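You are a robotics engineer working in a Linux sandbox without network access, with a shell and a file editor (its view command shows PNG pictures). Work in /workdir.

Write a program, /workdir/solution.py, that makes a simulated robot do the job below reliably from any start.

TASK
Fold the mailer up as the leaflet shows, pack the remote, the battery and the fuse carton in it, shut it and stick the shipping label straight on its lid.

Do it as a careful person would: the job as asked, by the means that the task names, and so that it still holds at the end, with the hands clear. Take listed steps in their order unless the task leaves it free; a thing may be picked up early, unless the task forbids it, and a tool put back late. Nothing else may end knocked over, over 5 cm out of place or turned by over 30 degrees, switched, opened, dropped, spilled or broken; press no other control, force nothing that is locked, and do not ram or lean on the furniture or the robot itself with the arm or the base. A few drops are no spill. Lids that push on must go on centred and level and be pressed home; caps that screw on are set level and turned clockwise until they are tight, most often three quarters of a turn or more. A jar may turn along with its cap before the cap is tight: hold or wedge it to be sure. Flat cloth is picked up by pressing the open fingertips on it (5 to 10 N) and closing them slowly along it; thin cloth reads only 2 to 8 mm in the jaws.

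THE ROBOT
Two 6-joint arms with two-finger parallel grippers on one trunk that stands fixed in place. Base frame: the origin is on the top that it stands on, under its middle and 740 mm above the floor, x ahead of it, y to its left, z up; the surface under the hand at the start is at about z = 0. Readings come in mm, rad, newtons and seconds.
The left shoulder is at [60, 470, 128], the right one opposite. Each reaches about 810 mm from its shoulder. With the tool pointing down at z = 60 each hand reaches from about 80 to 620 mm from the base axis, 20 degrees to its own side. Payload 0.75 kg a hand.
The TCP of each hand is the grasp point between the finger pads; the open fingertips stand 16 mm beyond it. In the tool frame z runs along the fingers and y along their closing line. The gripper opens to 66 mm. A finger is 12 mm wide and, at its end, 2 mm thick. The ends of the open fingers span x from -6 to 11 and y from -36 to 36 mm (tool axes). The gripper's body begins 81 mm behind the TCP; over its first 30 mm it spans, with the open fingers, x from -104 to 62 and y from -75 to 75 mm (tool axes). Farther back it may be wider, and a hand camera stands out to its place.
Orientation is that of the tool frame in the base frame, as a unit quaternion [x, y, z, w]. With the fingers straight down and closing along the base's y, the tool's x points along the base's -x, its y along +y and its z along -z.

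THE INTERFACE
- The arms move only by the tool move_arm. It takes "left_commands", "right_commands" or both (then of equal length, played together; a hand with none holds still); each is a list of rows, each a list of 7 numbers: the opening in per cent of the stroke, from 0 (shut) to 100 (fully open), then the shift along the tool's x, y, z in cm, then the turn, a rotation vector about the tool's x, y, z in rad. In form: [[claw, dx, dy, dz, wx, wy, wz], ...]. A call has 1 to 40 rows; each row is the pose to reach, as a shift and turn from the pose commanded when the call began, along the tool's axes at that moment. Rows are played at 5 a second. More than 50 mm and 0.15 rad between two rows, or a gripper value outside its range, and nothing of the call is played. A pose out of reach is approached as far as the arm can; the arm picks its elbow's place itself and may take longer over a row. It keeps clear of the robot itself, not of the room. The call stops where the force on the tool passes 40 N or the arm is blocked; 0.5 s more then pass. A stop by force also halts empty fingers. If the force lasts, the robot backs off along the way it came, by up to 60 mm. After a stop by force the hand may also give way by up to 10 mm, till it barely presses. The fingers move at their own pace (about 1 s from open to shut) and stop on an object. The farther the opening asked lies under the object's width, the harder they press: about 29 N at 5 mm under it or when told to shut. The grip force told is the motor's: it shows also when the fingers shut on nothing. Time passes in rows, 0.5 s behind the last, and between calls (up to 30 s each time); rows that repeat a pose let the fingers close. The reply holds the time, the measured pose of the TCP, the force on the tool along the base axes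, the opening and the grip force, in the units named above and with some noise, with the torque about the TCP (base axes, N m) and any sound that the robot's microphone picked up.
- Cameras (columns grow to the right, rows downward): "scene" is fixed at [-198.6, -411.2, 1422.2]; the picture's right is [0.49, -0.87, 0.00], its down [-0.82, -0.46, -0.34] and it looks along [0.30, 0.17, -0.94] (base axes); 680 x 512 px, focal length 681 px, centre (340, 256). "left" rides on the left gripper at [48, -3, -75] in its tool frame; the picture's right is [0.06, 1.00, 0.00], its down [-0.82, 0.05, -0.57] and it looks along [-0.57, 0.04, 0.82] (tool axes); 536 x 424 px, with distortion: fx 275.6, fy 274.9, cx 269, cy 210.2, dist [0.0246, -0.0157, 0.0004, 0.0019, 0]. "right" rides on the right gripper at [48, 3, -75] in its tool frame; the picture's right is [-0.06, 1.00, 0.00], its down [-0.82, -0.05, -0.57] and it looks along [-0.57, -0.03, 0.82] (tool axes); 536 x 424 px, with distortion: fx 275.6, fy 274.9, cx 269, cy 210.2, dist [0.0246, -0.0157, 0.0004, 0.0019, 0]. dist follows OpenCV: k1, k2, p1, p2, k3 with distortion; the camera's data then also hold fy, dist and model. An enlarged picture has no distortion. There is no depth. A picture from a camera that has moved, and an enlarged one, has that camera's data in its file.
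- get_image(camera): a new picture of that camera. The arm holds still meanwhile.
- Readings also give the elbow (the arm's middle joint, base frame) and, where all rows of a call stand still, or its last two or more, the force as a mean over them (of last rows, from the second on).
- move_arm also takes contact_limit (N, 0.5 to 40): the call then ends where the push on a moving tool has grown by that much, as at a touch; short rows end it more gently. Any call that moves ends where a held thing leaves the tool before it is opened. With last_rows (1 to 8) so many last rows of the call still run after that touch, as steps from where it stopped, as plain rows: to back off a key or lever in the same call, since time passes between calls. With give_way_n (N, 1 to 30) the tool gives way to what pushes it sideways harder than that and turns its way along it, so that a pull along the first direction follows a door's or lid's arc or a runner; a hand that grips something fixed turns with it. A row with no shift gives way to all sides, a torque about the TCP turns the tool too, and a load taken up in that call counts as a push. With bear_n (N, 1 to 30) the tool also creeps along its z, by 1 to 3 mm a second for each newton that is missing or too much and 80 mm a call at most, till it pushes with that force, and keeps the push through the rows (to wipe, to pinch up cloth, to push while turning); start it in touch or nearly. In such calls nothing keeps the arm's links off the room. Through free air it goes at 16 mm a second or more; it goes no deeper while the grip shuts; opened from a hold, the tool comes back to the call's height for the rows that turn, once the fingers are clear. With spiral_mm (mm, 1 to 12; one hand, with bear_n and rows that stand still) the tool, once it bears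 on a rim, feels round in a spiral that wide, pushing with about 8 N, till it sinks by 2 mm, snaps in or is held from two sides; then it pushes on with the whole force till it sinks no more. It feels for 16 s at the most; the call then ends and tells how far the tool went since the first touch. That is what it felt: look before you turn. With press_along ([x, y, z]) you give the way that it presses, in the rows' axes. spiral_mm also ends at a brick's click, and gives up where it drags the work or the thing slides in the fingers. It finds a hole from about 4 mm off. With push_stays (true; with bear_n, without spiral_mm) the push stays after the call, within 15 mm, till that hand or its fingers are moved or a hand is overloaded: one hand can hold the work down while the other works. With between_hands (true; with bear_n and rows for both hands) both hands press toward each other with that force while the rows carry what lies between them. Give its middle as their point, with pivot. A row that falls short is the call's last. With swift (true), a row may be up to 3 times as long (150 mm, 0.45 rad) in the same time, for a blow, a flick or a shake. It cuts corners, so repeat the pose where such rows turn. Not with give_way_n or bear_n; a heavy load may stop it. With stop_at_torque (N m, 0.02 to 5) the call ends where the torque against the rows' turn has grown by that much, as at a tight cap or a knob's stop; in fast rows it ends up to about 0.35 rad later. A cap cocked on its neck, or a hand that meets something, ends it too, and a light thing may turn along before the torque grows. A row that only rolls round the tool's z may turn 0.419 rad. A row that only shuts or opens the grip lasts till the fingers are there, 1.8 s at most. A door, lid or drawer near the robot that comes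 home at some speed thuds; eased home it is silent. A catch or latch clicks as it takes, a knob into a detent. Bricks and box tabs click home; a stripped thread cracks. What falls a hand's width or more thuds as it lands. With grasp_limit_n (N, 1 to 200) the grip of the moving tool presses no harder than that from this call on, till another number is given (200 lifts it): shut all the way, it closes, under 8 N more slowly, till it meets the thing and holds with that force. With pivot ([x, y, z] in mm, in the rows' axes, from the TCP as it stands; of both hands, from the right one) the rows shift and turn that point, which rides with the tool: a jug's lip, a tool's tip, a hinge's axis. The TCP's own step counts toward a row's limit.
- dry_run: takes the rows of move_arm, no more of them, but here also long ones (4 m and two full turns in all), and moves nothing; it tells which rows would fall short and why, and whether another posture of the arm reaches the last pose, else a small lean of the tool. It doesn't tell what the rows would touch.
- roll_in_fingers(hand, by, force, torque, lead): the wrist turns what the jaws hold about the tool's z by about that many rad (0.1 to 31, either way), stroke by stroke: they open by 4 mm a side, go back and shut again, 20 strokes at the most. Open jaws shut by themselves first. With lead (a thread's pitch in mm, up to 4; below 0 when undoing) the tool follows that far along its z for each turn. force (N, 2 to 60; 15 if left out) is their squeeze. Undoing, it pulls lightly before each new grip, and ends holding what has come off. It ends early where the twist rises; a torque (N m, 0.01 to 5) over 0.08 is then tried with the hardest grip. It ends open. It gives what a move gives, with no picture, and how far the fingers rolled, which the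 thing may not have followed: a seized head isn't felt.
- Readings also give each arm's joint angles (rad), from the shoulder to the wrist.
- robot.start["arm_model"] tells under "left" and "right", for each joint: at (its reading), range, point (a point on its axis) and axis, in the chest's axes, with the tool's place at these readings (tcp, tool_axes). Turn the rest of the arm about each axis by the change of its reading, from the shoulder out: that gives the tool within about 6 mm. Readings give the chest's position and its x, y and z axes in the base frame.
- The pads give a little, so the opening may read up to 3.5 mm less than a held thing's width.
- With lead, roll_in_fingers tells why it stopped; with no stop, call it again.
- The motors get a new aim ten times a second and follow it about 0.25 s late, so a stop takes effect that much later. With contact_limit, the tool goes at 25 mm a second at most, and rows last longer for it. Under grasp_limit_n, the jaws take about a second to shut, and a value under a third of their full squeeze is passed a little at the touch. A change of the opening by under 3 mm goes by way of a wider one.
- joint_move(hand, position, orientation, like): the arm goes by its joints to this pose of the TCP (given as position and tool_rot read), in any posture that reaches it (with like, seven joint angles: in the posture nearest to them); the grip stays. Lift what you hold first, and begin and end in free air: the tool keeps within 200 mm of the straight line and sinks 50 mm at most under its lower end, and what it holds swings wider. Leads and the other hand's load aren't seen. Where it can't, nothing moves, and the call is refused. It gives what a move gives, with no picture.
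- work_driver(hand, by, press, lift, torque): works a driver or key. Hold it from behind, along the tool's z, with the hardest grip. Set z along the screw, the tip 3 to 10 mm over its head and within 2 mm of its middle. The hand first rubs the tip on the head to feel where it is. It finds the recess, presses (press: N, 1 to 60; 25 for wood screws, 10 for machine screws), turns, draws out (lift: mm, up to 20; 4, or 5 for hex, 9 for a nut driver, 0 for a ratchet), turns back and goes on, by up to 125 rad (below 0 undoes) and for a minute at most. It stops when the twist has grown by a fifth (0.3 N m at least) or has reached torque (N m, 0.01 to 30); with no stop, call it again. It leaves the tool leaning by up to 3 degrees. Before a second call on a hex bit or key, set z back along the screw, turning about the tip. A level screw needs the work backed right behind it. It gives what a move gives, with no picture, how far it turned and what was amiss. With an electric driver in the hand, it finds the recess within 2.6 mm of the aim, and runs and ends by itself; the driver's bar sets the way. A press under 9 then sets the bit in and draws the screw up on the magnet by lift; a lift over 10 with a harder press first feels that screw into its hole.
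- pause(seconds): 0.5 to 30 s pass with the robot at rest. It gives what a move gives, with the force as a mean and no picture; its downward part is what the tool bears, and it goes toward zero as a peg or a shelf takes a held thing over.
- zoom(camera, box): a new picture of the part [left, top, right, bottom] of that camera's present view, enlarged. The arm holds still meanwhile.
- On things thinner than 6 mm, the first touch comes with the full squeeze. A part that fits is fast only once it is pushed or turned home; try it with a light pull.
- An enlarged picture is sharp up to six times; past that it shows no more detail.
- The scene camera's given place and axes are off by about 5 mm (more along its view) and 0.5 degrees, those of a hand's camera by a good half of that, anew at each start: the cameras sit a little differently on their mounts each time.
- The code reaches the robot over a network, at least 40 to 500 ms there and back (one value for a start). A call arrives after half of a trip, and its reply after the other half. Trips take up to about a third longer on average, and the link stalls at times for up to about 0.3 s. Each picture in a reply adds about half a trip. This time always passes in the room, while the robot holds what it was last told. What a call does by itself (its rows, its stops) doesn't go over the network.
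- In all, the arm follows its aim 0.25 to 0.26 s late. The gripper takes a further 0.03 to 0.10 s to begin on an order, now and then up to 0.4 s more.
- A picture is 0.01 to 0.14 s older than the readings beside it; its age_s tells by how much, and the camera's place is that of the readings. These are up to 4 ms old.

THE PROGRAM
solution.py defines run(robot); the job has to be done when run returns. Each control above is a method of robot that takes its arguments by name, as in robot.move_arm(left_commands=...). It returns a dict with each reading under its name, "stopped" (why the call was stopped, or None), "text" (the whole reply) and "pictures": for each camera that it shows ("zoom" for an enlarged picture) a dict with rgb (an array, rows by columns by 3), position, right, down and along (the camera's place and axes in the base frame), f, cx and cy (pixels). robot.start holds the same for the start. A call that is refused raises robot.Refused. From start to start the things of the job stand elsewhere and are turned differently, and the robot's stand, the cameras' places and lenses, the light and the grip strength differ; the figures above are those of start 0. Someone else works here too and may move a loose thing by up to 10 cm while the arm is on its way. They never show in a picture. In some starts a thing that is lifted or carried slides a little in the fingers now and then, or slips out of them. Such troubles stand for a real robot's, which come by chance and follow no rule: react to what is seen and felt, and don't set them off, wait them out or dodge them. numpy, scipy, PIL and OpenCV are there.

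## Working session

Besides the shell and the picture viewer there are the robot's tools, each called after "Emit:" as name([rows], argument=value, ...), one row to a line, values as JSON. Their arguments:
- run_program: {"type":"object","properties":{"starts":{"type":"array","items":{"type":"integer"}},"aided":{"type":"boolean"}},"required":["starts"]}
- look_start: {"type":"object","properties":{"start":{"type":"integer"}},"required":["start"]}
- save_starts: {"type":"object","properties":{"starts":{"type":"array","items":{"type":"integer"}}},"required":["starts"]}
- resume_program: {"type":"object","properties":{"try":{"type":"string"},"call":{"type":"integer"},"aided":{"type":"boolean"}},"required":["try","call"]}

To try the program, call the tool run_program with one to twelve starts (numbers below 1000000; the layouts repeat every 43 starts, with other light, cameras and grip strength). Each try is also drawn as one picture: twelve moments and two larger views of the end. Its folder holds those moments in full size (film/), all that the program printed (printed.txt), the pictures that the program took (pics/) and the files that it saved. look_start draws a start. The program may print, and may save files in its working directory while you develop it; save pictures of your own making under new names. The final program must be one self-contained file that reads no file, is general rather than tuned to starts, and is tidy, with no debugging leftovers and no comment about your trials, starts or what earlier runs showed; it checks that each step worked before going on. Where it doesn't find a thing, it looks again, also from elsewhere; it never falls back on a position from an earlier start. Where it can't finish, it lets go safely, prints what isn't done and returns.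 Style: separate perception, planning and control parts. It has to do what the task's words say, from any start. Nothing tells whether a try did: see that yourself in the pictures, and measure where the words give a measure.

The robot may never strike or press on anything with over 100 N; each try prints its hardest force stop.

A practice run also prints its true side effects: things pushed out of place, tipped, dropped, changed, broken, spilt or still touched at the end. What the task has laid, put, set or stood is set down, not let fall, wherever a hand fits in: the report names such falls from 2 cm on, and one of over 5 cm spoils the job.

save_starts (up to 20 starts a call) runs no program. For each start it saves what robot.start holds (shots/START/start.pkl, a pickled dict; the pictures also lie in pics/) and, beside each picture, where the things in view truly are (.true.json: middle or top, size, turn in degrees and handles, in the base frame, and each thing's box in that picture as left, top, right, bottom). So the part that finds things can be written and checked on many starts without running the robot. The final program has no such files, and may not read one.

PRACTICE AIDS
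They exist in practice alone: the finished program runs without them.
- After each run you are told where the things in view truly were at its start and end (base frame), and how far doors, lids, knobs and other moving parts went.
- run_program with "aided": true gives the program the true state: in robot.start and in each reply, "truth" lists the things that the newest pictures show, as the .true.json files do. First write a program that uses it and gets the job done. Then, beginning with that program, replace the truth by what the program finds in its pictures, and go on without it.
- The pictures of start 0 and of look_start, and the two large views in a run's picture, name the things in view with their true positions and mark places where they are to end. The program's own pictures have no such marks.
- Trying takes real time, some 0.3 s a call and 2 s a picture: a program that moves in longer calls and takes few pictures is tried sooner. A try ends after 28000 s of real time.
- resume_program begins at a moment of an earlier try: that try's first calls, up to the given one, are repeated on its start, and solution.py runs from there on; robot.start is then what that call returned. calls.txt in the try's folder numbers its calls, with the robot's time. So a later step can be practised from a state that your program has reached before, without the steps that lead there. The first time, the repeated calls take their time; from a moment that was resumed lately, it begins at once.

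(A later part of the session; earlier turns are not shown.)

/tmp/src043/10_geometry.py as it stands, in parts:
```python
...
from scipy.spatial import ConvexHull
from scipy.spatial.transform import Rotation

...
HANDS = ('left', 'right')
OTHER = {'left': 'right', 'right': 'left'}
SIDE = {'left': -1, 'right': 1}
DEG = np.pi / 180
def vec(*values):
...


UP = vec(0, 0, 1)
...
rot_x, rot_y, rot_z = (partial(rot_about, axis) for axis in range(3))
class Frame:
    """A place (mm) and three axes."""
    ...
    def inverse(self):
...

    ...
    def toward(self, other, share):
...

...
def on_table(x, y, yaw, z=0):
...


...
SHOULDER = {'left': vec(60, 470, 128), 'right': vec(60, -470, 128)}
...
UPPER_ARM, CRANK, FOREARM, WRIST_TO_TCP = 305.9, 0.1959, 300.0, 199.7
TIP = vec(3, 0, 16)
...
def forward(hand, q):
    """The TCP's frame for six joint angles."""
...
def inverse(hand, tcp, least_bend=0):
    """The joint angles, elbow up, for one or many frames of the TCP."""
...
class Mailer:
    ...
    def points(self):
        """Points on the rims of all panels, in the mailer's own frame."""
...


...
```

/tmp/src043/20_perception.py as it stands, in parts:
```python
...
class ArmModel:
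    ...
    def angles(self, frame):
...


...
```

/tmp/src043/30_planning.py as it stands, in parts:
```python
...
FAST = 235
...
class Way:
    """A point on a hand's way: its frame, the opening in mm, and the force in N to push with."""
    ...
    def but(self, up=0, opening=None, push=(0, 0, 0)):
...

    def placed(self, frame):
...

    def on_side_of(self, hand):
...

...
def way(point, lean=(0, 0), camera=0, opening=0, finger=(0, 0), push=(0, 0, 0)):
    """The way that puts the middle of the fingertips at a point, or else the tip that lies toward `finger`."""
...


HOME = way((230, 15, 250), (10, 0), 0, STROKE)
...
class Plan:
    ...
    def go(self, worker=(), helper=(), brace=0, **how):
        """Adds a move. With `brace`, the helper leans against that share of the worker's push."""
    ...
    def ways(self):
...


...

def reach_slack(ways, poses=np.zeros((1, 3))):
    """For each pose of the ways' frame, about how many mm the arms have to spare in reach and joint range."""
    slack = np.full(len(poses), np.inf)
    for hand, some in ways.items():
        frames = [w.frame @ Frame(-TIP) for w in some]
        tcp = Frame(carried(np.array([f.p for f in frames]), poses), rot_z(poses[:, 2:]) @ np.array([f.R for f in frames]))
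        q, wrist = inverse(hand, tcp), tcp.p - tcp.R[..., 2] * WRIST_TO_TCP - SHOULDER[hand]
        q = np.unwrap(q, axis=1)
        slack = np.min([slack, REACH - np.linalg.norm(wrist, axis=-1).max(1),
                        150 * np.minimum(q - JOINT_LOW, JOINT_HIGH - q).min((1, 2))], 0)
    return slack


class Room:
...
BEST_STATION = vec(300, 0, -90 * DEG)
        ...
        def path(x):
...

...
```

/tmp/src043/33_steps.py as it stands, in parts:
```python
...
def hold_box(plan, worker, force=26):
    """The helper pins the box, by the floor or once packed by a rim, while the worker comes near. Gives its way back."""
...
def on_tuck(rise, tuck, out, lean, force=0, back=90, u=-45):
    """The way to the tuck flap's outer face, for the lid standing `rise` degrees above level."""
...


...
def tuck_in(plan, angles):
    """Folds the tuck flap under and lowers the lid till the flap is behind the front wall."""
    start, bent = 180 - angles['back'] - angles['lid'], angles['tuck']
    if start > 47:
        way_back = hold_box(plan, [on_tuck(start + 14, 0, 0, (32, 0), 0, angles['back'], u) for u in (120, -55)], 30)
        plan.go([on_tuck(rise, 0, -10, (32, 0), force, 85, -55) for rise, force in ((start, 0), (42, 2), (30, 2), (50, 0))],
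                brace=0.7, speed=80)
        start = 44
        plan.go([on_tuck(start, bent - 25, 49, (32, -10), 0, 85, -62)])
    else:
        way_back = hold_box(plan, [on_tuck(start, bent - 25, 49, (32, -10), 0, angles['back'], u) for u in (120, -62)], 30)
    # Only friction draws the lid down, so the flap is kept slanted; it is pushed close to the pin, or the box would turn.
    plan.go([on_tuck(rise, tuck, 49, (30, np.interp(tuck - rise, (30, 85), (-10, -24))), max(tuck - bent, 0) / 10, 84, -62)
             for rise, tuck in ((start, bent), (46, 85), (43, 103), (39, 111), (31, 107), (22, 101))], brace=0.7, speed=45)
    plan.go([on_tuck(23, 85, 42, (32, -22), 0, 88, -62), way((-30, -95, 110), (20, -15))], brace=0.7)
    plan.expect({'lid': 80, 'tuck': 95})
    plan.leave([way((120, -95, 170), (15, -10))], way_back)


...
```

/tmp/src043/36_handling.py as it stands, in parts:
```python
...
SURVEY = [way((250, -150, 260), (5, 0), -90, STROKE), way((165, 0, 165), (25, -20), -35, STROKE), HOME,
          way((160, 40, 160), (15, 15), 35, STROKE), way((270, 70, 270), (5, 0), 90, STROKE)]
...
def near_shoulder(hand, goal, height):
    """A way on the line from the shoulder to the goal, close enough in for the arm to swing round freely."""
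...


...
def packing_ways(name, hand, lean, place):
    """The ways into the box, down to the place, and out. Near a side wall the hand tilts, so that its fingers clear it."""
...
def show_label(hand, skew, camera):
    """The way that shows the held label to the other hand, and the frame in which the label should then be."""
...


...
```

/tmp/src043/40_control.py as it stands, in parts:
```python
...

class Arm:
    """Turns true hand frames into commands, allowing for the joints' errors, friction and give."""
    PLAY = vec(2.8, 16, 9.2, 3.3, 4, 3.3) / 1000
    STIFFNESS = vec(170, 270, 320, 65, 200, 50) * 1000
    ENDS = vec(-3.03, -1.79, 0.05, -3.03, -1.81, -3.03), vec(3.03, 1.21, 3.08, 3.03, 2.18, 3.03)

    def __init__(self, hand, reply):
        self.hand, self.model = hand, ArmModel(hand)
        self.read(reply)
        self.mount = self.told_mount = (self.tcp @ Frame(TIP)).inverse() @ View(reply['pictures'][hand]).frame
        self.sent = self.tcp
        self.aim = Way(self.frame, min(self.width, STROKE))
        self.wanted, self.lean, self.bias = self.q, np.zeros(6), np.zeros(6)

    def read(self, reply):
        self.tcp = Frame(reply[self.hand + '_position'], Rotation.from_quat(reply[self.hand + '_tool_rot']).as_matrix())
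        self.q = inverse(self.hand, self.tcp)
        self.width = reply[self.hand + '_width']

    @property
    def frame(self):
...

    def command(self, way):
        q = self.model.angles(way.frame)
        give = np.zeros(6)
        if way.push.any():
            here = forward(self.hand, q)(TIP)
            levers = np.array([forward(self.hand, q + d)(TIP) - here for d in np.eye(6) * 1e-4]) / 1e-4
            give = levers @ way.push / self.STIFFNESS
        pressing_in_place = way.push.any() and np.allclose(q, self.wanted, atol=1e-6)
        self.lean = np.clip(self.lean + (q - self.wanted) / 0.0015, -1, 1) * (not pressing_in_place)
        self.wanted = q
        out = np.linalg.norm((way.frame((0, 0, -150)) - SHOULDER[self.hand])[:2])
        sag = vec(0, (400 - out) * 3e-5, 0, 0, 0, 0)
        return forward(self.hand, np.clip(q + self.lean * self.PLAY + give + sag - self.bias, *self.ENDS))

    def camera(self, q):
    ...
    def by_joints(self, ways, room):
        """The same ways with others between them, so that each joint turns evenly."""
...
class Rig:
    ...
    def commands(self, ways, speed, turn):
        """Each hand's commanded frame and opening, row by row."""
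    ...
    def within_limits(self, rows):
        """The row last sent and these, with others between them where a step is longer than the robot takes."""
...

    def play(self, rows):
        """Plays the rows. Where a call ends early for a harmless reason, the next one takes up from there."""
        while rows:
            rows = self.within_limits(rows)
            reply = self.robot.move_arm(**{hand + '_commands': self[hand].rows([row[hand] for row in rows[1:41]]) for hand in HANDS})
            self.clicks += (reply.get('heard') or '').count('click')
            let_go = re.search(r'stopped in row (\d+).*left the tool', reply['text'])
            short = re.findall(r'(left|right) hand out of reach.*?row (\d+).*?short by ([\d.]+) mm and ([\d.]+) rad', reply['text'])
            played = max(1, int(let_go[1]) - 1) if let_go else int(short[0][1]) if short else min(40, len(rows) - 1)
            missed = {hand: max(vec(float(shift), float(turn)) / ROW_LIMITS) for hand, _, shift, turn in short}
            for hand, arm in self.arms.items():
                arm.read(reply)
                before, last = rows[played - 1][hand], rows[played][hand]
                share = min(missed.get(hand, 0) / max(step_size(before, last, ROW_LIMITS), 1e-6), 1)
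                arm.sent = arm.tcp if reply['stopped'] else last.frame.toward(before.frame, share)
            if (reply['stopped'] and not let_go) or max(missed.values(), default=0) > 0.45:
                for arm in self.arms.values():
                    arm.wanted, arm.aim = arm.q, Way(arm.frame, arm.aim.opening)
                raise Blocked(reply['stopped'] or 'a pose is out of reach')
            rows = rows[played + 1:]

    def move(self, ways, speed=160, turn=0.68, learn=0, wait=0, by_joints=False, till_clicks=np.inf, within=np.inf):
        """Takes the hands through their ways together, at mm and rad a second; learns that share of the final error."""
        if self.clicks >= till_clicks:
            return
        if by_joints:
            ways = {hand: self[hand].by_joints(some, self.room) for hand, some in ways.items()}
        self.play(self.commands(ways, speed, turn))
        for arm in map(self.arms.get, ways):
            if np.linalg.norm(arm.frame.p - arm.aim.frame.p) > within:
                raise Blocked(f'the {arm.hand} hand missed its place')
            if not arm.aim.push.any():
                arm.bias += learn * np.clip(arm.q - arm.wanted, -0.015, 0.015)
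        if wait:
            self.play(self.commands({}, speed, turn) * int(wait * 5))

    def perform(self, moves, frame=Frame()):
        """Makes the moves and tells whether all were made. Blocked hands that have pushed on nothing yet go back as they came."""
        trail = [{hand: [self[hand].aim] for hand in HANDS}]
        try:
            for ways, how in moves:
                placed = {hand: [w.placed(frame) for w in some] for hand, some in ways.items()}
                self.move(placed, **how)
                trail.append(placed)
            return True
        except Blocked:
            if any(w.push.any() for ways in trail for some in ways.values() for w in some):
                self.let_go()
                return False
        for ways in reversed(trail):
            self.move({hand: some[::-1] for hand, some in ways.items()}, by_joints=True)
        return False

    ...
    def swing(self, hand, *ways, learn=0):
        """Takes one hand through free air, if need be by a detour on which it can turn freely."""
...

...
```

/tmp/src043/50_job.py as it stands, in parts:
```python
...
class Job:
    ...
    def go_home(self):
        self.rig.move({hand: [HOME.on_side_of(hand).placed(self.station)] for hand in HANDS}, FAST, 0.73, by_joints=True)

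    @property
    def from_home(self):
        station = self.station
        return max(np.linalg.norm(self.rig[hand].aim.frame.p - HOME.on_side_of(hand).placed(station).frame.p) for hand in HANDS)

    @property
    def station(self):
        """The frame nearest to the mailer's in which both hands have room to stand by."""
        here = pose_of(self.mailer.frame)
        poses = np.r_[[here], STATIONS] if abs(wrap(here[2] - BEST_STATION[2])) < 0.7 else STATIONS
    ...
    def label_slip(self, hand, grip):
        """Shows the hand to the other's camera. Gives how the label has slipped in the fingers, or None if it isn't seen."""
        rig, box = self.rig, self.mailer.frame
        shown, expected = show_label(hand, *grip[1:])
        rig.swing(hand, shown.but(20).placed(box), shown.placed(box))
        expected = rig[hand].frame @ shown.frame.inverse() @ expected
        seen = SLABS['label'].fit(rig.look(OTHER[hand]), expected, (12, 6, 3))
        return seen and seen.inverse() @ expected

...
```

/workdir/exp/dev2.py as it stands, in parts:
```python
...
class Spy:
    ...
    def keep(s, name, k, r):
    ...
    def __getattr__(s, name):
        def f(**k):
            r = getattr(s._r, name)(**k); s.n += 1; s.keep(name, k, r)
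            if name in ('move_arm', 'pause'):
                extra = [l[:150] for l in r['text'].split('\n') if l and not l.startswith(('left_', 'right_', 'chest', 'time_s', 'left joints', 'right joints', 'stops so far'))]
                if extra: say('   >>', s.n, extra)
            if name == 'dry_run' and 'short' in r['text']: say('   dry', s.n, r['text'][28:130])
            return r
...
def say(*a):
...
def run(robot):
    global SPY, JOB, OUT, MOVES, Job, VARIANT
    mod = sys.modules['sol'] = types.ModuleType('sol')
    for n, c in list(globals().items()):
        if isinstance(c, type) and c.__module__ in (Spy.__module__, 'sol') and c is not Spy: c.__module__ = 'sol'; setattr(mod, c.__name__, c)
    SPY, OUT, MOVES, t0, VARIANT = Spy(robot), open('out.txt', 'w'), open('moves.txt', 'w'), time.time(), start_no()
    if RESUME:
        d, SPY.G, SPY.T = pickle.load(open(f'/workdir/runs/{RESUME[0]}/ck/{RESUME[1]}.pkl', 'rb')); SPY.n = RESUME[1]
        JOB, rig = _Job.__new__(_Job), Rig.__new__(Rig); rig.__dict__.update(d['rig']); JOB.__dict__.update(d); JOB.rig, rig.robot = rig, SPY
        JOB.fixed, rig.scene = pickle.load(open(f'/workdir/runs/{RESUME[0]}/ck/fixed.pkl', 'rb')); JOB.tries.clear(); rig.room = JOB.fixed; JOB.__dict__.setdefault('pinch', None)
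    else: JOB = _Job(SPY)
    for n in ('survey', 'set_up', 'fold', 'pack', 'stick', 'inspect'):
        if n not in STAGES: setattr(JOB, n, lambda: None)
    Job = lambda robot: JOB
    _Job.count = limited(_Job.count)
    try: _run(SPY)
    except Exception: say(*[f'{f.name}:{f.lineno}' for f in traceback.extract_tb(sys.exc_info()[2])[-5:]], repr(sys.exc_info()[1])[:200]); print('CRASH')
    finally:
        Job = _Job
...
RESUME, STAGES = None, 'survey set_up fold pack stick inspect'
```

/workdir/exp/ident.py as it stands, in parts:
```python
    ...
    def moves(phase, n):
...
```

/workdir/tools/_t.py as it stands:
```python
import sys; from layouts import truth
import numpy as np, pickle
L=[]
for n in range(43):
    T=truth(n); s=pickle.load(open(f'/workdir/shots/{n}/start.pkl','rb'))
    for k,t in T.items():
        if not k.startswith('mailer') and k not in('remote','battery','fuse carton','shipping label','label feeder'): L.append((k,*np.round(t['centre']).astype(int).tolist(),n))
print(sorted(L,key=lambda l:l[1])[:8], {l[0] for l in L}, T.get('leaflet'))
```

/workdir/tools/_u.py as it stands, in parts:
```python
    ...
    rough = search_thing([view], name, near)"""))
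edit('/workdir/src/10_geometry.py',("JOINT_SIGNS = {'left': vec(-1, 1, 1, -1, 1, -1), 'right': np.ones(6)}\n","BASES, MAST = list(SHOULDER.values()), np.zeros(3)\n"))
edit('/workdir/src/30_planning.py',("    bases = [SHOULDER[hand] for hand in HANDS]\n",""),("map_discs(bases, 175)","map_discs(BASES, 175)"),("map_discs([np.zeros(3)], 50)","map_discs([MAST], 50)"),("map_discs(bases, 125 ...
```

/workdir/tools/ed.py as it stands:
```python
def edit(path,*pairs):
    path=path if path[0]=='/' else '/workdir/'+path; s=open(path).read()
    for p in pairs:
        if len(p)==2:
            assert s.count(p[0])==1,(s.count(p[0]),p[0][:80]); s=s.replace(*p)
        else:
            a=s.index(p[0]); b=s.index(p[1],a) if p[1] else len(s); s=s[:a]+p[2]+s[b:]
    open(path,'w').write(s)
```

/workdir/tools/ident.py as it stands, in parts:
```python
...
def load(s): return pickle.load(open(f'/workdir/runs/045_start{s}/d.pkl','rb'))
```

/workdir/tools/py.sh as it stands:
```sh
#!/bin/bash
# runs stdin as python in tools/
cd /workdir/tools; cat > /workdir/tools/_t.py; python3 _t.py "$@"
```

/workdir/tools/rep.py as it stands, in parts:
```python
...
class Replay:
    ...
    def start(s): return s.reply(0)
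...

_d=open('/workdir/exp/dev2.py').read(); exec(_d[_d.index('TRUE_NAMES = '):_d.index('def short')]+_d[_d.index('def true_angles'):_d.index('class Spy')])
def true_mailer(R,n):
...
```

```bash
cd /workdir && tools/py.sh <<'E'
from ed import edit
edit('src/40_control.py',
("        self.sent = self.tcp\n","        self.sent, self.adrift = self.tcp, True\n"),
("        self.width = reply[self.hand + '_width']\n","        self.width, self.joints = reply[self.hand + '_width'], reply[self.hand + '_joint angles']\n"),
("""        out = np.linalg.norm((way.frame((0, 0, -150)) - SHOULDER[self.hand])[:2])
        sag = vec(0, (400 - out) * 3e-5, 0, 0, 0, 0)
        return forward(self.hand, np.clip(q + self.lean * self.PLAY + give + sag - self.bias, *self.ENDS))
""","""        return forward(self.hand, np.clip(q + self.lean * self.PLAY + give - sag(q) - self.bias, *self.ENDS))
"""),
("class Arm:\n",'''def sag(q):
    """How far the arm's own weight draws its joints from their commands."""
    upper, fore, bend = q[1] + CRANK, q[1] + q[2], q[4]
    hand = rot_y(fore) @ rot_z(q[3]) @ rot_y(bend)
    return vec(0, 15 * np.sin(upper) + 11.7 * np.sin(fore) + 1.6 * hand[0, 2], 7.5 * np.sin(fore) + 1.8 * hand[0, 2],
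               -8.3 * np.sin(fore) * hand[1, 2], -5 * hand[2, 0], 0) / 1000


class Arm:
'''),
("""    def play(self, rows):
""",'''    def anchor(self, arm):
        """Rows count from the last command, which isn't told at the start or after a call has ended early. This sets it anew."""
        with suppress(self.robot.Refused):
            reply = self.robot.joint_move(hand=arm.hand, position=arm.sent.p.tolist(), like=arm.joints,
                                          orientation=Rotation.from_matrix(arm.sent.R).as_quat().tolist())
            arm.read(reply)
            arm.adrift = bool(reply['stopped'])

    def play(self, rows):
'''),
("""            rows = self.within_limits(rows)
""","""            for arm in self.arms.values():
                if arm.adrift:
                    self.anchor(arm)
            rows = self.within_limits(rows)
"""),
("""                arm.sent = arm.tcp if reply['stopped'] else last.frame.toward(before.frame, share)
""","""                arm.sent = arm.tcp if reply['stopped'] else last.frame.toward(before.frame, share)
                arm.adrift |= bool(reply['stopped'] or short)
"""),
("""        self.play(self.commands(ways, speed, turn))
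        for arm in map""","""        if len(ways) == 1:
            self.make_way(*ways, *ways.values())
        self.play(self.commands(ways, speed, turn))
        for arm in map"""),
("""    def perform(self, moves""",'''    def make_way(self, hand, ways):
        """Swings the other arm outward, if it stands by where this one has to go."""
        other = self[OTHER[hand]]
        if other.aim.frame.p[2] > 240 and arms_meet(hand, ways, other.aim):
            shoulder = Frame(SHOULDER[other.hand])
            aside = other.aim.placed(shoulder @ on_table(0, 0, 0.8 * SIDE[hand]) @ shoulder.inverse())
            self.play(self.commands({other.hand: other.by_joints([near_shoulder(other.hand, aside, 270)], self.room)}, FAST, 0.73))

    def perform(self, moves'''))
edit('src/30_planning.py',
("def reach_slack(",'''def arm_points(hand, w):
    """Points on a hand and along the middle of its arm."""
    q = inverse(hand, w.frame @ Frame(-TIP))
    elbow = SHOULDER[hand] + rot_z(q[0]) @ rot_y(q[1] + CRANK)[:, 2] * UPPER_ARM
    return np.r_[w.points(), np.linspace(SHOULDER[hand], elbow, 6), np.linspace(elbow, w.frame(-TIP - UP * WRIST_TO_TCP), 8)]


def arms_meet(hand, ways, other_way):
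    """Whether an arm on these ways comes too near the other."""
    other = arm_points(OTHER[hand], other_way)
    return any(cdist(arm_points(hand, w), other).min() < 85 for w in ways)


def reach_slack('''))
edit('src/10_geometry.py',("from scipy.spatial.transform","from scipy.spatial.distance import cdist\nfrom scipy.spatial.transform"))
edit('src/50_job.py',
("""        self.rig.move({hand: [HOME.on_side_of(hand).placed(self.station)] for hand in HANDS}, FAST, 0.73, by_joints=True)
""","""        station = self.station
        homes = {hand: [HOME.on_side_of(hand).placed(station)] for hand in HANDS}
        for hand in HANDS:
            if arms_meet(hand, [self.rig[hand].aim], *homes[OTHER[hand]]):
                self.rig.swing(hand, *homes[hand])
        self.rig.move(homes, FAST, 0.73, by_joints=True)
"""),
("""        expected = rig[hand].frame @ shown""","""        rig.swing(OTHER[hand], HOME.on_side_of(OTHER[hand]).placed(self.station))
        expected = rig[hand].frame @ shown"""))
edit('exp/dev2.py',("JOB.__dict__.setdefault('pinch', None)\n","""JOB.__dict__.setdefault('pinch', None)
        for arm in rig.arms.values():
            if not hasattr(arm, 'adrift'): arm.read(robot.start) if 'left_position' in robot.start else arm.read(SPY.pause(seconds=0.5)); arm.adrift, arm.bias = True, np.zeros(6)
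"""),("    if RESUME:\n","    if RESUME:\n        globals()['RESUME'] = RESUME[VARIANT] if isinstance(RESUME, dict) else RESUME\n"),
("            r = getattr(s._r, name)(**k); s.n += 1; s.keep(name, k, r)\n            if name in ('move_arm', 'pause'):","""            try: r = getattr(s._r, name)(**k)
            except s.Refused as e: say('   REFUSED', name, str(e)[:150]); raise
            s.n += 1; s.keep(name, k, r)
            if name in ('move_arm', 'pause', 'joint_move'):"""))
E
tools/py.sh <<'E'
from rep import *
from scipy.spatial.distance import cdist
st=on_table(*BEST_STATION)
for yaw in (-25,0,25):
  F=st@on_table(0,0,yaw*DEG)
  o=arm_points('left',HOME.on_side_of('left').placed(F))
  g=lambda w: round(cdist(arm_points('right',w.placed(F)),o).min())
  print(g(HOME),[g(show_label('right',s,c)[0].but(20)) for s in(-65,0,65) for c in (0,180)],[min(g(w) for ws in packing_ways('battery','right',10,Frame((u,2,3))) for w in ws) for u in (-55,0,55)])
r=Replay('043_start265')
for n in (421,423,426):
    rep=r.byn[n][3]; W={h:Way(Frame(rep[h+'_position'],Rotation.from_quat(rep[h+'_tool_rot']).as_matrix())@Frame(TIP),0) for h in HANDS}
    print(n,cdist(*(arm_points(h,W[h]) for h in HANDS)).min())
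G=[]
for n in range(43):
    rep=pickle.load(open(f'/workdir/shots/{n}/start.pkl','rb')); W={h:Way(Frame(rep[h+'_position'],Rotation.from_quat(rep[h+'_tool_rot']).as_matrix())@Frame(TIP),0) for h in HANDS}
    G.append(round(min(cdist(*(arm_points(h,Way(W[h].frame.toward(SURVEY[0].on_side_of(h).placed(st).frame,k),66)) for h in HANDS)).min() for k in np.linspace(0,1,8))))
print(sorted(G)[:10])
E
```

```text
289 [140, 139, 140, 139, 140, 139] [154, 119, 96]
289 [140, 139, 140, 139, 140, 139] [154, 119, 96]
289 [140, 139, 140, 139, 140, 139] [154, 119, 96]
421 52.72537115342231
423 104.21512246688118
426 33.37599001883625
[88, 90, 113, 119, 121, 124, 128, 130, 130, 144]
```

```bash
cd /workdir
tools/py.sh <<'E'
from ed import edit
edit('src/33_steps.py',("    if start > 47:\n","    # Only friction draws","""    way_back = hold_box(plan, [on_tuck(start, bent - 25, 49, (32, -10), 0, angles['back'], u) for u in (120, -62)], 30)
"""))
E
cat > exp/t1.py <<'E'
_tuck = tuck_in
def tuck_in(plan, angles):
    _tuck(plan, angles)
    ways, how = plan.moves[-3]; n = len(ways[plan.hand]); split = []
    for i in range(n):
        for k in ((0.5, 1) if i else (1,)):
            split.append(({h: [Way(w[i - 1].frame.toward(w[i].frame, k), 0, w[i - 1].push * (1 - k) + w[i].push * k)] for h, w in ways.items()}, how))
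    plan.moves[-3:-2] = split
    plan.done.add('stop')
_next = next_step
def next_step(m): return (None, ()) if 'stop' in m.done else _next(m)
E
cat > exp/m.py <<'E'
RESUME, STAGES = ('043_start277', 318), 'fold'
MOST = 3
E
./mk.sh exp/t1.py exp/dev2.py exp/m.py; cat tools/devtest.py | head -40
```

```text
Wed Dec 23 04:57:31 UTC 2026
"""runs the dev build against a replayed survey followed by a perfect fake robot, to catch crashes"""
import rep,sys,os,numpy as np
os.makedirs('/tmp/t_start22',exist_ok=True); os.chdir('/tmp/t_start22')
G={'__name__':'solution'}; exec(compile(open('/workdir/solution.py').read(),'/workdir/solution.py','exec'),G)
class R(rep.Replay):
    def next(s,name):
        if s.i+1<len(s.log): s.i+=1; return s.reply(s.i)
        r=dict(s.reply({'move_arm':14,'get_image':9,'zoom':4}[name])); r['pictures']={**r['pictures'],**s.reply(10)['pictures']}; J=G['JOB']
        for h in('left','right'):
            a=J.rig[h]; F=G['forward'](h,a.wanted); r[h+'_position']=F.p; r[h+'_tool_rot']=G['Rotation'].from_matrix(F.R).as_quat(); r[h+'_width']=a.aim.opening+2
        return r
R.dry_run=lambda s,**k:{'text':'','pictures':{}}
G['SLABS']['label'].fit=lambda v,f,r:f if r[0]==12 or G['JOB'].tries['lay the label',] else None
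G['_real_fit']=lambda v,e,b:(e,0)
G['search_thing_']=G['search_thing']
G['find_thing']=lambda v,n,near:G['JOB'].label if n=='label' else G['JOB'].items[n]
G['run'](R('032_start22'))
print(open('out.txt').read()[-900:])
```

Emit:
resume_program(try="043_start277", call=318, aided=true)

```text
start 277: the program ran to its end; ended at 780 s after 20 calls; force stops 0; side effects: none; picture: runs/046_start277/film.png
truly, at the start (base frame, mm): mailer middle [233.0, 57.0, 2.0], turned -107.0 degrees; remote middle [310.0, 357.0, 8.0], turned -150.0 degrees; mailer inside top [236.0, 55.0, 3.0], turned -107.0 degrees; battery middle [432.0, 247.0, 8.0], turned 80.0 degrees; fuse carton middle [499.0, 380.0, 8.0], turned -90.0 degrees; shipping label middle [301.0, -382.0, 75.0], turned -66.0 degrees; mailer right back ear middle [287.0, -86.0, 2.0], turned to 0.0 degrees (shut 90.0, open 0.0); mailer left inner wall middle [293.0, 259.0, 2.0], turned to 0.0 degrees (shut 90.0, open 0.0); mailer back wall middle [323.0, 30.0, 2.0], turned to -0.0 degrees (shut 90.0, open 0.0); mailer right outer wall middle [194.0, -72.0, 2.0], turned to -0.0 degrees (shut 90.0, open 0.0); mailer left wall top middle [282.0, 222.0, 2.0], turned to 0.0 degrees (shut 90.0, open 0.0); mailer right lid wing middle [380.0, -106.0, 2.0], turned to 0.0 degrees (shut 90.0, open 0.0); mailer right wall top middle [183.0, -109.0, 2.0], turned to 0.0 degrees (shut 90.0, open 0.0); mailer lid middle [412.0, 3.0, 2.0], turned to -0.0 degrees (shut 90.0, open 0.0); mailer left outer wall middle [271.0, 185.0, 2.0], turned to -0.0 degrees (shut 90.0, open 0.0); mailer right inner wall middle [172.0, -146.0, 2.0], turned to 0.0 degrees (shut 90.0, open 0.0)
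truly, at the end (base frame, mm): mailer middle [282.0, 29.0, 2.0], turned -90.0 degrees; remote middle [289.0, 82.0, 11.0], turned 90.0 degrees; battery middle [285.0, -27.0, 11.0], turned 91.0 degrees; fuse carton middle [284.0, 25.0, 11.0], turned 90.0 degrees; shipping label middle [301.0, -382.0, 75.0], turned -66.0 degrees; mailer right lid wing middle [288.0, -58.0, 92.0], turned to 88.6 degrees (shut 90.0, open 0.0); mailer left lid wing middle [287.0, 114.0, 92.0], turned to 94.4 degrees (shut 90.0, open 0.0); mailer right wall top middle [283.0, -66.0, 72.0], turned to 94.7 degrees (shut 90.0, open 0.0); mailer left wall top middle [282.0, 125.0, 72.0], turned to 94.8 degrees (shut 90.0, open 0.0); mailer right outer wall middle [283.0, -69.0, 37.0], turned to 89.6 degrees (shut 90.0, open 0.0); mailer right back ear middle [318.0, -66.0, 38.0], turned to 89.5 degrees (shut 90.0, open 0.0); mailer left outer wall middle [282.0, 128.0, 37.0], turned to 89.6 degrees (shut 90.0, open 0.0); mailer left back ear middle [317.0, 125.0, 38.0], turned to 89.5 degrees (shut 90.0, open 0.0); mailer tuck flap middle [233.0, 29.0, 142.0], turned to 58.9 degrees (shut 90.0, open 0.0); mailer lid middle [305.0, 30.0, 112.0], turned to 51.5 degrees (shut 90.0, open 0.0); label feeder middle [340.0, -365.0, 38.0], turned -66.0 degrees
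truly, parts that move: mailer right back ear turns from 90 (shut) to 0 (open) degrees: 0 at the start, -6.8 to 139 on the way, 89.5 at the end; mailer left inner wall turns from 90 (shut) to 0 (open) degrees: 0 at the start, -0.1 to 98.6 on the way, 84.6 at the end; mailer back wall turns from 90 (shut) to 0 (open) degrees: -0 at the start, -0 to 91.1 on the way, 85.2 at the end; mailer right outer wall turns from 90 (shut) to 0 (open) degrees: -0 at the start, -0.6 to 90.4 on the way, 89.6 at the end; mailer left wall top turns from 90 (shut) to 0 (open) degrees: 0 at the start, 0 to 99.1 on the way, 94.8 at the end; mailer right lid wing turns from 90 (shut) to 0 (open) degrees: 0 at the start, 0 to 161.3 on the way, 88.6 at the end; mailer right wall top turns from 90 (shut) to 0 (open) degrees: 0 at the start, -0.4 to 99.1 on the way, 94.7 at the end; mailer lid turns from 90 (shut) to 0 (open) degrees: -0 at the start, -43.3 to 88.5 on the way, 51.5 at the end
```

```bash
cd /workdir; d=$(ls -d runs/* | tail -1); echo $d; cut -c1-175 $d/moves.txt
```

```text
runs/046_start277
@318 tuck_in
  by right slack 29
#321 758s hold_box:1350 r[-63 -49 181] e[-1.2 0.9 -0.8] F[8 -3 -4] w0 l[-124 -11 95] e[0.6 -1.4 -2. ] F[0 0 3] w0 | [282, 29, 2] -90 t0 F91 B85 L42 T59 oL90 rL84 iL95 beL90 fe
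#322 759s hold_box:1351 l[-93 -10 85] e[0.4 -0.3 -0.2] F[-3 -4 1] w0 | [282, 29, 2] -90 t0 F91 B85 L42 T59 oL90 rL84 iL95 beL90 feL90 wL94
#323 760s hold_box:1351 l[-93 -11 74] e[0. -0.7 0.6] F[3 4 20] w0 | [282, 29, 2] -90 t0 F91 B85 L42 T59 oL90 rL91 iL88 beL90 feL90 wL94
#324 762s tuck_in:1416 r[-62 -51 161] e[0.2 0.2 0.5] F[-2 0 3] w0 l[-93 -11 73] e[-0.2 -0.6 0.3] F[2 4 21] w0 | [282, 29, 2] -90 t0 F91 B85 L43 T59 oL90 rL94 iL85 beL90 feL90 
#325 763s tuck_in:1416 r[-62 -52 144] e[0.1 -0.1 0.3] F[-2 0 4] w0 l[-93 -11 73] e[-0.2 -0.7 0.2] F[4 4 23] w0 | [282, 29, 2] -90 t0 F91 B85 L50 T66 oL90 rL95 iL85 beL90 feL90
#326 764s tuck_in:1416 r[-61 -54 125] e[0.8 -1.1 -0.6] F[-2 -1 4] w0 l[-93 -11 73] e[-0.1 -0.7 0.2] F[4 4 22] w0 | [282, 29, 2] -90 t0 F91 B85 L56 T79 oL90 rL95 iL85 beL90 feL
#327 765s tuck_in:1416 r[-62 -49 114] e[0.3 -0.5 -3.1] F[1 -3 2] w0 l[-93 -11 73] e[0. -0.8 0.1] F[2 5 25] w0 | [282, 29, 2] -90 t0 F91 B85 L65 T88 oL90 rL95 iL85 beL90 feL90 
#328 766s tuck_in:1416 r[-63 -49 110] e[-0.9 -4.7 0.7] F[-1 -5 7] w0 l[-93 -11 73] e[0.1 -0.7 0.1] F[2 4 24] w0 | [282, 29, 2] -90 t0 F91 B85 L67 T93 oL90 rL95 iL85 beL90 feL9
#329 767s tuck_in:1416 r[-65 -49 108] e[-2.8 -7.3 4.3] F[0 -8 8] w0 l[-93 -11 73] e[0.1 -0.7 0.2] F[3 5 24] w0 | [282, 29, 2] -90 t0 F91 B85 L68 T93 oL90 rL95 iL85 beL90 feL90
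#330 768s tuck_in:1416 r[-67 -50 105] e[-4.6 -10.3 6.9] F[-1 -10 10] w0 l[-93 -11 73] e[-0. -0.7 0.2] F[2 5 24] w0 | [282, 29, 2] -90 t0 F91 B85 L68 T93 oL90 rL95 iL85 beL90 f
#331 769s tuck_in:1416 r[-68 -53 99] e[-5.7 -10.3 7.7] F[0 -10 10] w0 l[-93 -11 73] e[-0. -0.7 0.2] F[2 5 24] w0 | [282, 29, 2] -90 t0 F91 B85 L69 T92 oL90 rL95 iL85 beL90 feL
#332 770s tuck_in:1416 r[-68 -57 91] e[-6. -11.1 6.4] F[-2 -9 7] w0 l[-93 -11 73] e[-0. -0.6 0.2] F[1 4 24] w0 | [282, 29, 2] -90 t0 F91 B85 L69 T91 oL90 rL95 iL85 beL90 feL90
#333 771s tuck_in:1416 r[-68 -61 83] e[-6. -11.9 7.4] F[-2 -9 8] w0 l[-93 -11 73] e[-0. -0.6 0.2] F[2 4 24] w0 | [282, 29, 2] -90 t0 F91 B85 L69 T91 oL90 rL95 iL85 beL90 feL90
#334 772s tuck_in:1416 r[-68 -64 75] e[-6.4 -12.6 7.8] F[-2 -10 8] w0 l[-93 -11 73] e[-0. -0.6 0.2] F[2 5 24] w0 | [282, 29, 2] -90 t0 F91 B85 L69 T91 oL90 rL95 iL85 beL90 feL
#335 774s tuck_in:1418 r[-30 -96 107] e[-0.2 -0.5 -3.3] F[1 1 -4] w0 l[-93 -11 73] e[-0.1 -0.5 0.2] F[3 2 23] w0 | [282, 29, 2] -90 t0 F91 B85 L52 T59 oL90 rL95 iL85 beL90 feL
#336 779s tuck_in:1420 r[231 18 248] e[1.2 3. -2. ] F[3 -3 -3] w66 l[-230 16 251] e[-0.3 0.7 1. ] F[-1 0 -4] w66 | [282, 29, 2] -90 t0 B85 L51 oR90 rR95 iR85 beR90 wR89 oL90 r
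  #338 779s (285,29,-89.6) d(-0,0,0.2) L51 T60 wR83 ERR(0,-1,-0.0) wR-6
END 779s real 69s F91 B85 L52 T59 oR90 rR95 iR85 beR90 feR90 wR89 oL90 rL95 iL85 beL90 feL90 wL94 | rem[-53   7  11] 180 t0 bat[56  3 11] -179 t0 fus[ 4  2 11] 180 t0 shi[411 
```

```bash
cd /workdir && cat > tools/tuck.py <<'E'
import numpy as np, math
from itertools import product
D=math.pi/180
def geo(back,L,T):
    H=complex(59,1.5)+71*np.exp(1j*back*D); C=H+114.5*np.exp(1j*(back+L)*D); return H,C,np.exp(1j*(back+L+T)*D)
def spot(rise,T,out,force=0,lean=None,back=84,speed=45):
    H,C,d=geo(back,180-back-rise,T); n=1j*d
    return C+d*out-2.5*n, n*force, np.interp(T-rise,(30,85),(-10,-24)) if lean is None else lean, speed
def edge(rise,T,lean,ahead=0,below=22,back=85,speed=45,push=3.5-1j):
    H,C,d=geo(back,180-back-rise,T); E=C+64.8*d-1.5j*d
    return E-complex(below*math.tan((27+lean)*D)+1.5+ahead,below), push*(not ahead), lean, speed
def vsim(path,mu,creep,extra,off,half,kv,L,k,T=59,kz=1.3,back=85,dt=0.001,pause=0,show=None):
    Z=np.zeros(len(mu)); L=L+Z; T=T+Z; Lmax=84+Z; Tmax=110+Z; f=path[0][0]+off; an=np.zeros((4,len(mu))); Fmax=Z; clear=Z+99; omax=Z
    for a,b in zip(path,path[1:]+path[-1:]):
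        dur=max(1,math.ceil(max(abs(b[0]-a[0])/b[3]*5,abs(b[2]-a[2])/7.8)))*0.2
        for i in range(int((dur+pause)/dt)):
            s=min((i+1)*dt/dur,1); p=a[0]+(b[0]-a[0])*s+off; push=a[1]+(b[1]-a[1])*s; lean=a[2]+(b[2]-a[2])*s
            H,C,d=geo(back,L,T); n=1j*d; E=C+64.8*d; W=complex(-57.8,72.5)+Z
            side=np.exp(1j*(90-lean-half)*D); ns=-1j*side
            r=np.array([(f-C)/d,(E-f)/side,(C-f)/side,(W-C)/d]); sg=np.sign(r[3].imag); end=r[3].real>64.8
            pen=(4+r.imag)*(r.real>0)*(r.real<64.8)*(r.imag<6); pen[3]=np.where(end,3-abs(E-W),3-abs(r[3].imag))
            tt=(r[0].real>=64.8)&(r[1].real<=0); pen[0]=np.where(tt,4-abs(E-f),pen[0]); Nn=8*np.maximum(pen,0)
            t=r.real.copy(); t[3]*=-sg; nn=np.array([np.where(tt,(E-f)/abs(E-f),n),ns,ns,np.where(end,(E-W)/abs(E-W),-n*sg)]); at=np.array([f,E,C,W])
            ft=np.clip(8*(t-an),-mu*Nn,mu*Nn); an=t-ft/8+ft*np.minimum(creep*dt,1/8); F=nn*(Nn-1j*ft); Fc=F[:3].sum(0)
            tL=((at-H).conj()*F).imag.sum(0); tT=((at-C).conj()*F).imag.sum(0)
            Lmax,Tmax,Fmax=np.maximum(L,Lmax),np.maximum(T,Tmax),np.maximum(Fmax,Fc.real)
            clear=np.where(abs(E.imag-72.5)<1.5,np.minimum(clear,E.real+57.8),clear)
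            tL+=-1.05*k*(L-0.555*Lmax+1.3); tT-=k*(T-0.555*Tmax+8); dead=lambda x,h:x-np.clip(x,-h,h)
            L=L+dead(tL,6.5*k+extra)*2e-4; T=T+dead(tT,6.5*k)*8e-4; f=f+(kv*(p-f).real+1j*kz*(p-f).imag+push-Fc)*0.03
        if show is not None: print(' | '.join(f'L{L[j]:.0f} T{T[j]:.0f} o{r[0].real[j]:.0f} f({f.real[j]:.0f},{f.imag[j]:.0f}) F{Fc.real[j]:.0f}' for j in show))
    return L,T,E,clear,Fmax,r[0].real
def grid(*axes): G=np.array(list(product(*axes))); return [G[:,i] if i==3 else G[:,i].real for i in range(len(axes))]
def old(start=53,bent=59): return [spot(start,bent-25,49)]+[spot(r,t,49,max(t-bent,0)/10) for r,t in ((start,bent),(46,85),(43,103),(39,111),(31,107),(22,101))]
def rate(path,**k):
    L,T,E,c,F,o=vsim(path,*grid((0.3,0.4,0.55),(0,4,10,25),(0,40),(0,3,-3,3j,-3j),(24,29),(0.55,1.1),(42,52),(4.5,6.5)),**k); ok=((E.imag<68)&(E.real>-57)&(T>82)).reshape(3,4,-1)
    return ' | '.join(' '.join(f'{100*x:3.0f}' for x in row) for row in ok.mean(2))+f'  F {np.median(F):.0f}/{F.max():.0f} clear {np.percentile(c,5):.0f} L {np.median(L):.0f} out {np.median(o):.0f}'
E
tools/py.sh <<'E'
from tuck import *
P=old(); S=[P[0],P[1]]
for a,b in zip(P[1:],P[2:]): S+=[tuple((x+y)/2 for x,y in zip(a,b)),b]
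print('obs: L43 T59; L50 T66 (-52,144); L56 T79 (-54,125); L65 T88 (-49,114); L67 T93 (-49,110); L68 T93')
vsim(S[:7],*grid((0.3,0.4),(0,4,10),(0,),(0,),(27,),(0.6,),(42,),(5.5,)),pause=0.7,show=range(6))
print(rate(old()))
E
```

```text
obs: L43 T59; L50 T66 (-52,144); L56 T79 (-54,125); L65 T88 (-49,114); L67 T93 (-49,110); L68 T93
L43 T59 o47 f(-52,161) F0 | L43 T59 o46 f(-52,161) F0 | L43 T59 o46 f(-52,161) F0 | L43 T59 o47 f(-52,161) F0 | L43 T59 o47 f(-52,161) F0 | L43 T59 o46 f(-52,161) F0
L52 T62 o35 f(-52,143) F1 | L52 T62 o34 f(-52,143) F1 | L52 T62 o34 f(-52,143) F0 | L51 T64 o36 f(-53,143) F1 | L51 T64 o36 f(-52,143) F1 | L51 T64 o35 f(-52,143) F1
L60 T68 o28 f(-54,126) F2 | L60 T68 o27 f(-54,126) F2 | L61 T67 o25 f(-53,125) F2 | L57 T72 o36 f(-56,126) F4 | L59 T70 o30 f(-54,126) F3 | L61 T68 o26 f(-53,125) F2
L65 T71 o22 f(-52,118) F5 | L66 T70 o19 f(-51,118) F4 | L68 T67 o13 f(-49,118) F3 | L58 T83 o36 f(-53,118) F6 | L64 T75 o24 f(-52,118) F5 | L68 T69 o14 f(-50,118) F3
L67 T80 o22 f(-52,110) F8 | L72 T71 o10 f(-50,111) F7 | L77 T62 o1 f(-46,110) F5 | L60 T94 o36 f(-49,110) F7 | L69 T79 o17 f(-50,110) F8 | L76 T64 o2 f(-47,110) F5
L69 T87 o22 f(-51,105) F10 | L77 T67 o4 f(-49,106) F8 | L79 T60 o-0 f(-45,105) F0 | L61 T100 o36 f(-47,105) F8 | L74 T79 o12 f(-50,106) F9 | L79 T60 o-0 f(-45,104) F0
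L69 T87 o22 f(-51,105) F10 | L79 T60 o-0 f(-45,105) F0 | L79 T60 o-0 f(-45,105) F0 | L61 T100 o36 f(-47,105) F8 | L76 T74 o7 f(-49,106) F9 | L79 T60 o-0 f(-45,105) F0
 40  12  12   0 |  72  39  12   0 |  80  45  20   0  F 11/63 clear -30 L 78 out 37
```

```bash
cd /workdir && tools/py.sh <<'E'
from tuck import *
def new(start=48,top=52,T=114,out=32,down=((40,112,40),(30,108,46),(22,103,50)),speed=70,lean=-16,force=5):
    return [edge(start,59,4,18),edge(start,59,4)]+[edge(*s) for s in ((47,76,0),(49,95,-5),(top,T,-8))]+[spot(top,T,58,4,-12),spot(top-2,T,out,6,lean)]+[spot(r,t,o,force,speed=speed) for r,t,o in down]
vsim(new(),*grid((0.3,0.4),(0,4,10),(0,),(0,),(27,),(0.6,),(42,),(5.5,)),show=range(6))
print(rate(new()))
print(rate(new(out=40,down=((40,112,45),(30,108,48),(22,103,50)))))
print(rate(new(top=48,T=112,out=45,down=((40,110,45),(30,106,46),(22,101,48)))))
E
```

```text
L41 T60 o92 f(-91,125) F3 | L41 T60 o92 f(-91,125) F3 | L41 T60 o92 f(-91,125) F3 | L41 T60 o92 f(-91,125) F3 | L41 T60 o92 f(-91,125) F3 | L41 T60 o92 f(-91,125) F3
L41 T77 o98 f(-83,105) F3 | L41 T77 o98 f(-83,105) F3 | L41 T77 o98 f(-83,105) F3 | L41 T77 o98 f(-83,105) F3 | L41 T77 o98 f(-83,105) F3 | L41 T77 o98 f(-83,105) F3
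L39 T92 o101 f(-70,92) F5 | L40 T92 o100 f(-70,92) F5 | L40 T92 o99 f(-70,92) F5 | L39 T92 o101 f(-70,92) F5 | L40 T92 o100 f(-70,92) F5 | L40 T92 o99 f(-70,92) F5
L35 T108 o104 f(-52,85) F6 | L36 T108 o102 f(-52,85) F6 | L38 T109 o100 f(-52,85) F6 | L35 T108 o104 f(-52,85) F6 | L36 T108 o102 f(-52,85) F6 | L38 T109 o100 f(-52,85) F6
L21 T104 o96 f(-36,111) F5 | L23 T106 o95 f(-37,111) F5 | L25 T108 o92 f(-37,111) F5 | L21 T104 o96 f(-36,111) F5 | L23 T106 o95 f(-37,111) F5 | L25 T108 o92 f(-37,111) F5
L12 T97 o85 f(-23,131) F4 | L13 T98 o85 f(-23,131) F5 | L14 T101 o85 f(-24,131) F5 | L12 T97 o85 f(-23,131) F4 | L13 T98 o85 f(-23,131) F5 | L14 T101 o85 f(-24,131) F5
L16 T75 o64 f(-27,109) F0 | L16 T77 o68 f(-27,109) F0 | L16 T83 o77 f(-28,109) F0 | L16 T77 o68 f(-27,109) F0 | L15 T80 o72 f(-27,109) F0 | L15 T87 o83 f(-29,109) F0
L25 T62 o48 f(-35,86) F0 | L24 T63 o49 f(-35,86) F0 | L24 T64 o51 f(-35,86) F0 | L24 T63 o49 f(-35,86) F0 | L24 T63 o50 f(-35,86) F0 | L24 T64 o52 f(-35,86) F0
L30 T60 o48 f(-41,67) F0 | L30 T60 o48 f(-41,67) F0 | L30 T60 o49 f(-41,67) F0 | L30 T60 o48 f(-41,67) F0 | L30 T60 o48 f(-41,67) F0 | L30 T60 o49 f(-41,67) F0
L32 T60 o49 f(-42,65) F0 | L32 T60 o49 f(-42,65) F0 | L32 T60 o49 f(-42,65) F0 | L32 T60 o49 f(-42,65) F0 | L32 T60 o49 f(-42,65) F0 | L32 T60 o49 f(-42,65) F0
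  0   3  15  13 |   0   2  18  13 |   0   2  20  13  F 7/41 clear 11 L 33 out 57
  0   3  11   8 |   0   1  12   8 |   0   1  12   8  F 7/41 clear 12 L 34 out 61
  0   1   8   9 |   0   0   5   9 |   0   0   5   9  F 7/48 clear 11 L 35 out 70
```

```bash
cd /workdir && cat >> tools/tuck.py <<'E'
def raw(*S): return [(complex(v,z),F*complex(0.93,-0.37),lean,sp) for v,z,lean,F,sp in S]
E
tools/py.sh <<'E'
from tuck import *
for s in ((47,112,47),(43,103,49),(39,111,49),(31,107,49),(22,101,49),(39,111,38),(31,107,40),(22,101,42)): print(s,np.round(spot(*s)[0]))
def h(z=108,z1=110,v1=-36,l0=4,down=((-40,96,-20,5),(-44,82,-22,5),(-51,68,-22,4)),sp=60):
    return raw((-112,z+6,l0,0,60),(-90,z+4,l0,1,60),(-68,z,l0-2,4,60),(v1,z1,-14,6,60),*[(*d,sp) for d in down])
vsim(h(),*grid((0.3,0.4),(0,4,10),(0,),(0,),(27,),(0.6,),(42,),(5.5,)),show=range(6))
for k in ({},dict(z=114,z1=116,v1=-35),dict(z=102,z1=110),dict(z=102,z1=104,v1=-38),dict(z=114,z1=110),dict(l0=10),dict(l0=-2)): print(k,'\n   ',rate(h(**k)))
E
```

```text
(47, 112, 47) (-34+114j)
(43, 103, 49) (-44+109j)
(39, 111, 49) (-40+98j)
(31, 107, 49) (-46+84j)
(22, 101, 49) (-52+67j)
(39, 111, 38) (-37+109j)
(31, 107, 40) (-44+93j)
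(22, 101, 42) (-50+74j)
L41 T61 o101 f(-97,113) F4 | L41 T61 o101 f(-97,113) F4 | L41 T61 o101 f(-97,113) F4 | L41 T61 o101 f(-97,113) F4 | L41 T61 o101 f(-97,113) F4 | L41 T61 o101 f(-97,113) F4
L31 T82 o107 f(-75,109) F6 | L32 T83 o106 f(-75,109) F6 | L33 T83 o105 f(-75,109) F6 | L31 T82 o107 f(-75,109) F6 | L32 T83 o106 f(-75,109) F6 | L33 T83 o105 f(-75,109) F6
L19 T95 o96 f(-39,110) F6 | L20 T96 o96 f(-40,110) F6 | L21 T97 o96 f(-40,110) F6 | L19 T95 o96 f(-39,110) F6 | L20 T95 o96 f(-40,110) F6 | L21 T97 o96 f(-40,110) F6
L21 T81 o77 f(-32,95) F0 | L20 T85 o82 f(-33,95) F0 | L20 T91 o92 f(-35,96) F0 | L20 T86 o84 f(-33,96) F0 | L20 T89 o89 f(-34,96) F0 | L20 T95 o98 f(-37,97) F3
L28 T63 o50 f(-36,81) F0 | L27 T64 o51 f(-36,81) F0 | L27 T65 o53 f(-36,81) F0 | L27 T64 o51 f(-36,81) F0 | L27 T65 o52 f(-36,81) F0 | L27 T66 o54 f(-36,81) F0
L32 T60 o52 f(-44,68) F0 | L32 T60 o52 f(-44,68) F0 | L32 T60 o52 f(-44,68) F0 | L32 T60 o52 f(-44,68) F0 | L32 T60 o52 f(-44,68) F0 | L31 T61 o52 f(-44,68) F0
L33 T60 o52 f(-45,67) F0 | L33 T60 o52 f(-45,67) F0 | L33 T60 o52 f(-45,67) F0 | L33 T60 o52 f(-45,67) F0 | L33 T60 o52 f(-45,67) F0 | L33 T60 o52 f(-45,67) F0
{} 
      6   6   4   0 |   0   0   0   0 |   0   0   0   0  F 7/10 clear 99 L 34 out 64
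{'z': 114, 'z1': 116, 'v1': -35} 
      9   9  10   4 |   0   0   0   2 |   0   0   0   1  F 7/11 clear 15 L 34 out 65
{'z': 102, 'z1': 110} 
      5   6   3   0 |   0   0   0   0 |   0   0   0   0  F 7/10 clear 99 L 33 out 58
{'z': 102, 'z1': 104, 'v1': -38} 
      1   1   0   0 |   0   0   0   0 |   0   0   0   0  F 7/9 clear 99 L 34 out 64
{'z': 114, 'z1': 110} 
      8   8   7   1 |   0   0   0   0 |   0   0   0   0  F 7/11 clear 99 L 35 out 72
{'l0': 10} 
     29  29  26   6 |  11  11  10   2 |   0   0   0   2  F 7/11 clear 12 L 35 out 66
{'l0': -2} 
      0   0   0   0 |   0   0   0   0 |   0   0   0   0  F 6/8 clear 99 L 33 out 62
```

```bash
cd /workdir && tools/py.sh <<'E'
from ed import edit
edit('tools/tuck.py',("L,k,T=59,","L,k,toff=8,ratio=1.05,T=59,log=None,"),("-1.05*k*","-ratio*k*"),("0.555*Tmax+8","0.555*Tmax+toff"),("dead(tL,6.5*k+extra)","dead(tL,6*ratio*k+extra)"),
("        if show is not None","        if log is not None: log.append((L,T,f))\n        if show is not None"))
from tuck import *
P=old(); S=[P[0],P[1]]
for a,b in zip(P[1:],P[2:]): S+=[tuple((x+y)/2 for x,y in zip(a,b)),b]
rng=np.random.default_rng(0); n=6000; U=lambda a,b:rng.uniform(a,b,n)
G=[U(0.1,0.6),U(0,1)**2*15,U(0,20),np.zeros(n,complex),U(24,29),U(0.5,0.9),42+U(0,0),U(1.5,6),U(-2,14),U(0.5,1.3)]
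log=[]; vsim(S[:6],*G,pause=0.7,log=log)
obs=[(50,66,-52+144j),(56,79,-54+125j),(65,88,-49+114j),(67,93,-49+110j)]
err=sum((l[0]-o[0])**2+(l[1]-o[1])**2+abs(l[2]-o[2])**2/2 for l,o in zip(log[1:],obs))
np.set_printoptions(precision=2,suppress=True,linewidth=200)
for i in err.argsort()[:12]: print(round(err[i]),np.array([G[j][i] for j in (0,1,2,5,7,8,9)]),[(round(l[0][i]),round(l[1][i])) for l in log[1:5]])
E
```

```text
29 [ 0.43 12.54  0.2   0.66  2.08  6.99  0.55] [(49, 69), (58, 78), (63, 86), (67, 93)]
30 [ 0.39 14.27  8.05  0.65  1.76 12.25  0.96] [(50, 67), (58, 77), (63, 86), (66, 94)]
30 [ 0.32 10.43  4.49  0.87  1.88  9.31  0.57] [(50, 67), (58, 77), (63, 87), (66, 94)]
30 [ 0.43 13.39  0.78  0.74  1.99  7.4   0.61] [(49, 69), (57, 78), (63, 87), (66, 94)]
31 [ 0.21 12.24  1.28  0.52  2.15  2.36  0.66] [(50, 68), (58, 78), (63, 86), (67, 93)]
31 [ 0.47 10.45  2.16  0.65  2.01 10.57  0.73] [(50, 68), (58, 78), (62, 86), (66, 94)]
31 [ 0.22 12.99  5.69  0.69  2.57  1.58  0.69] [(50, 68), (58, 78), (62, 86), (66, 94)]
32 [ 0.2  13.35 15.81  0.7   1.84  9.4   0.65] [(50, 67), (58, 77), (63, 86), (66, 93)]
33 [ 0.18 13.2  19.91  0.79  1.68 10.68  0.52] [(50, 67), (59, 76), (64, 85), (67, 93)]
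33 [ 0.22 13.76  1.1   0.81  2.24  5.52  1.07] [(50, 67), (58, 77), (62, 86), (65, 94)]
33 [ 0.23 14.47  2.64  0.52  1.91  8.45  1.09] [(50, 67), (58, 77), (63, 85), (66, 93)]
34 [ 0.25 12.57  3.14  0.7   1.86  4.81  0.57] [(50, 68), (58, 78), (62, 88), (65, 95)]
```

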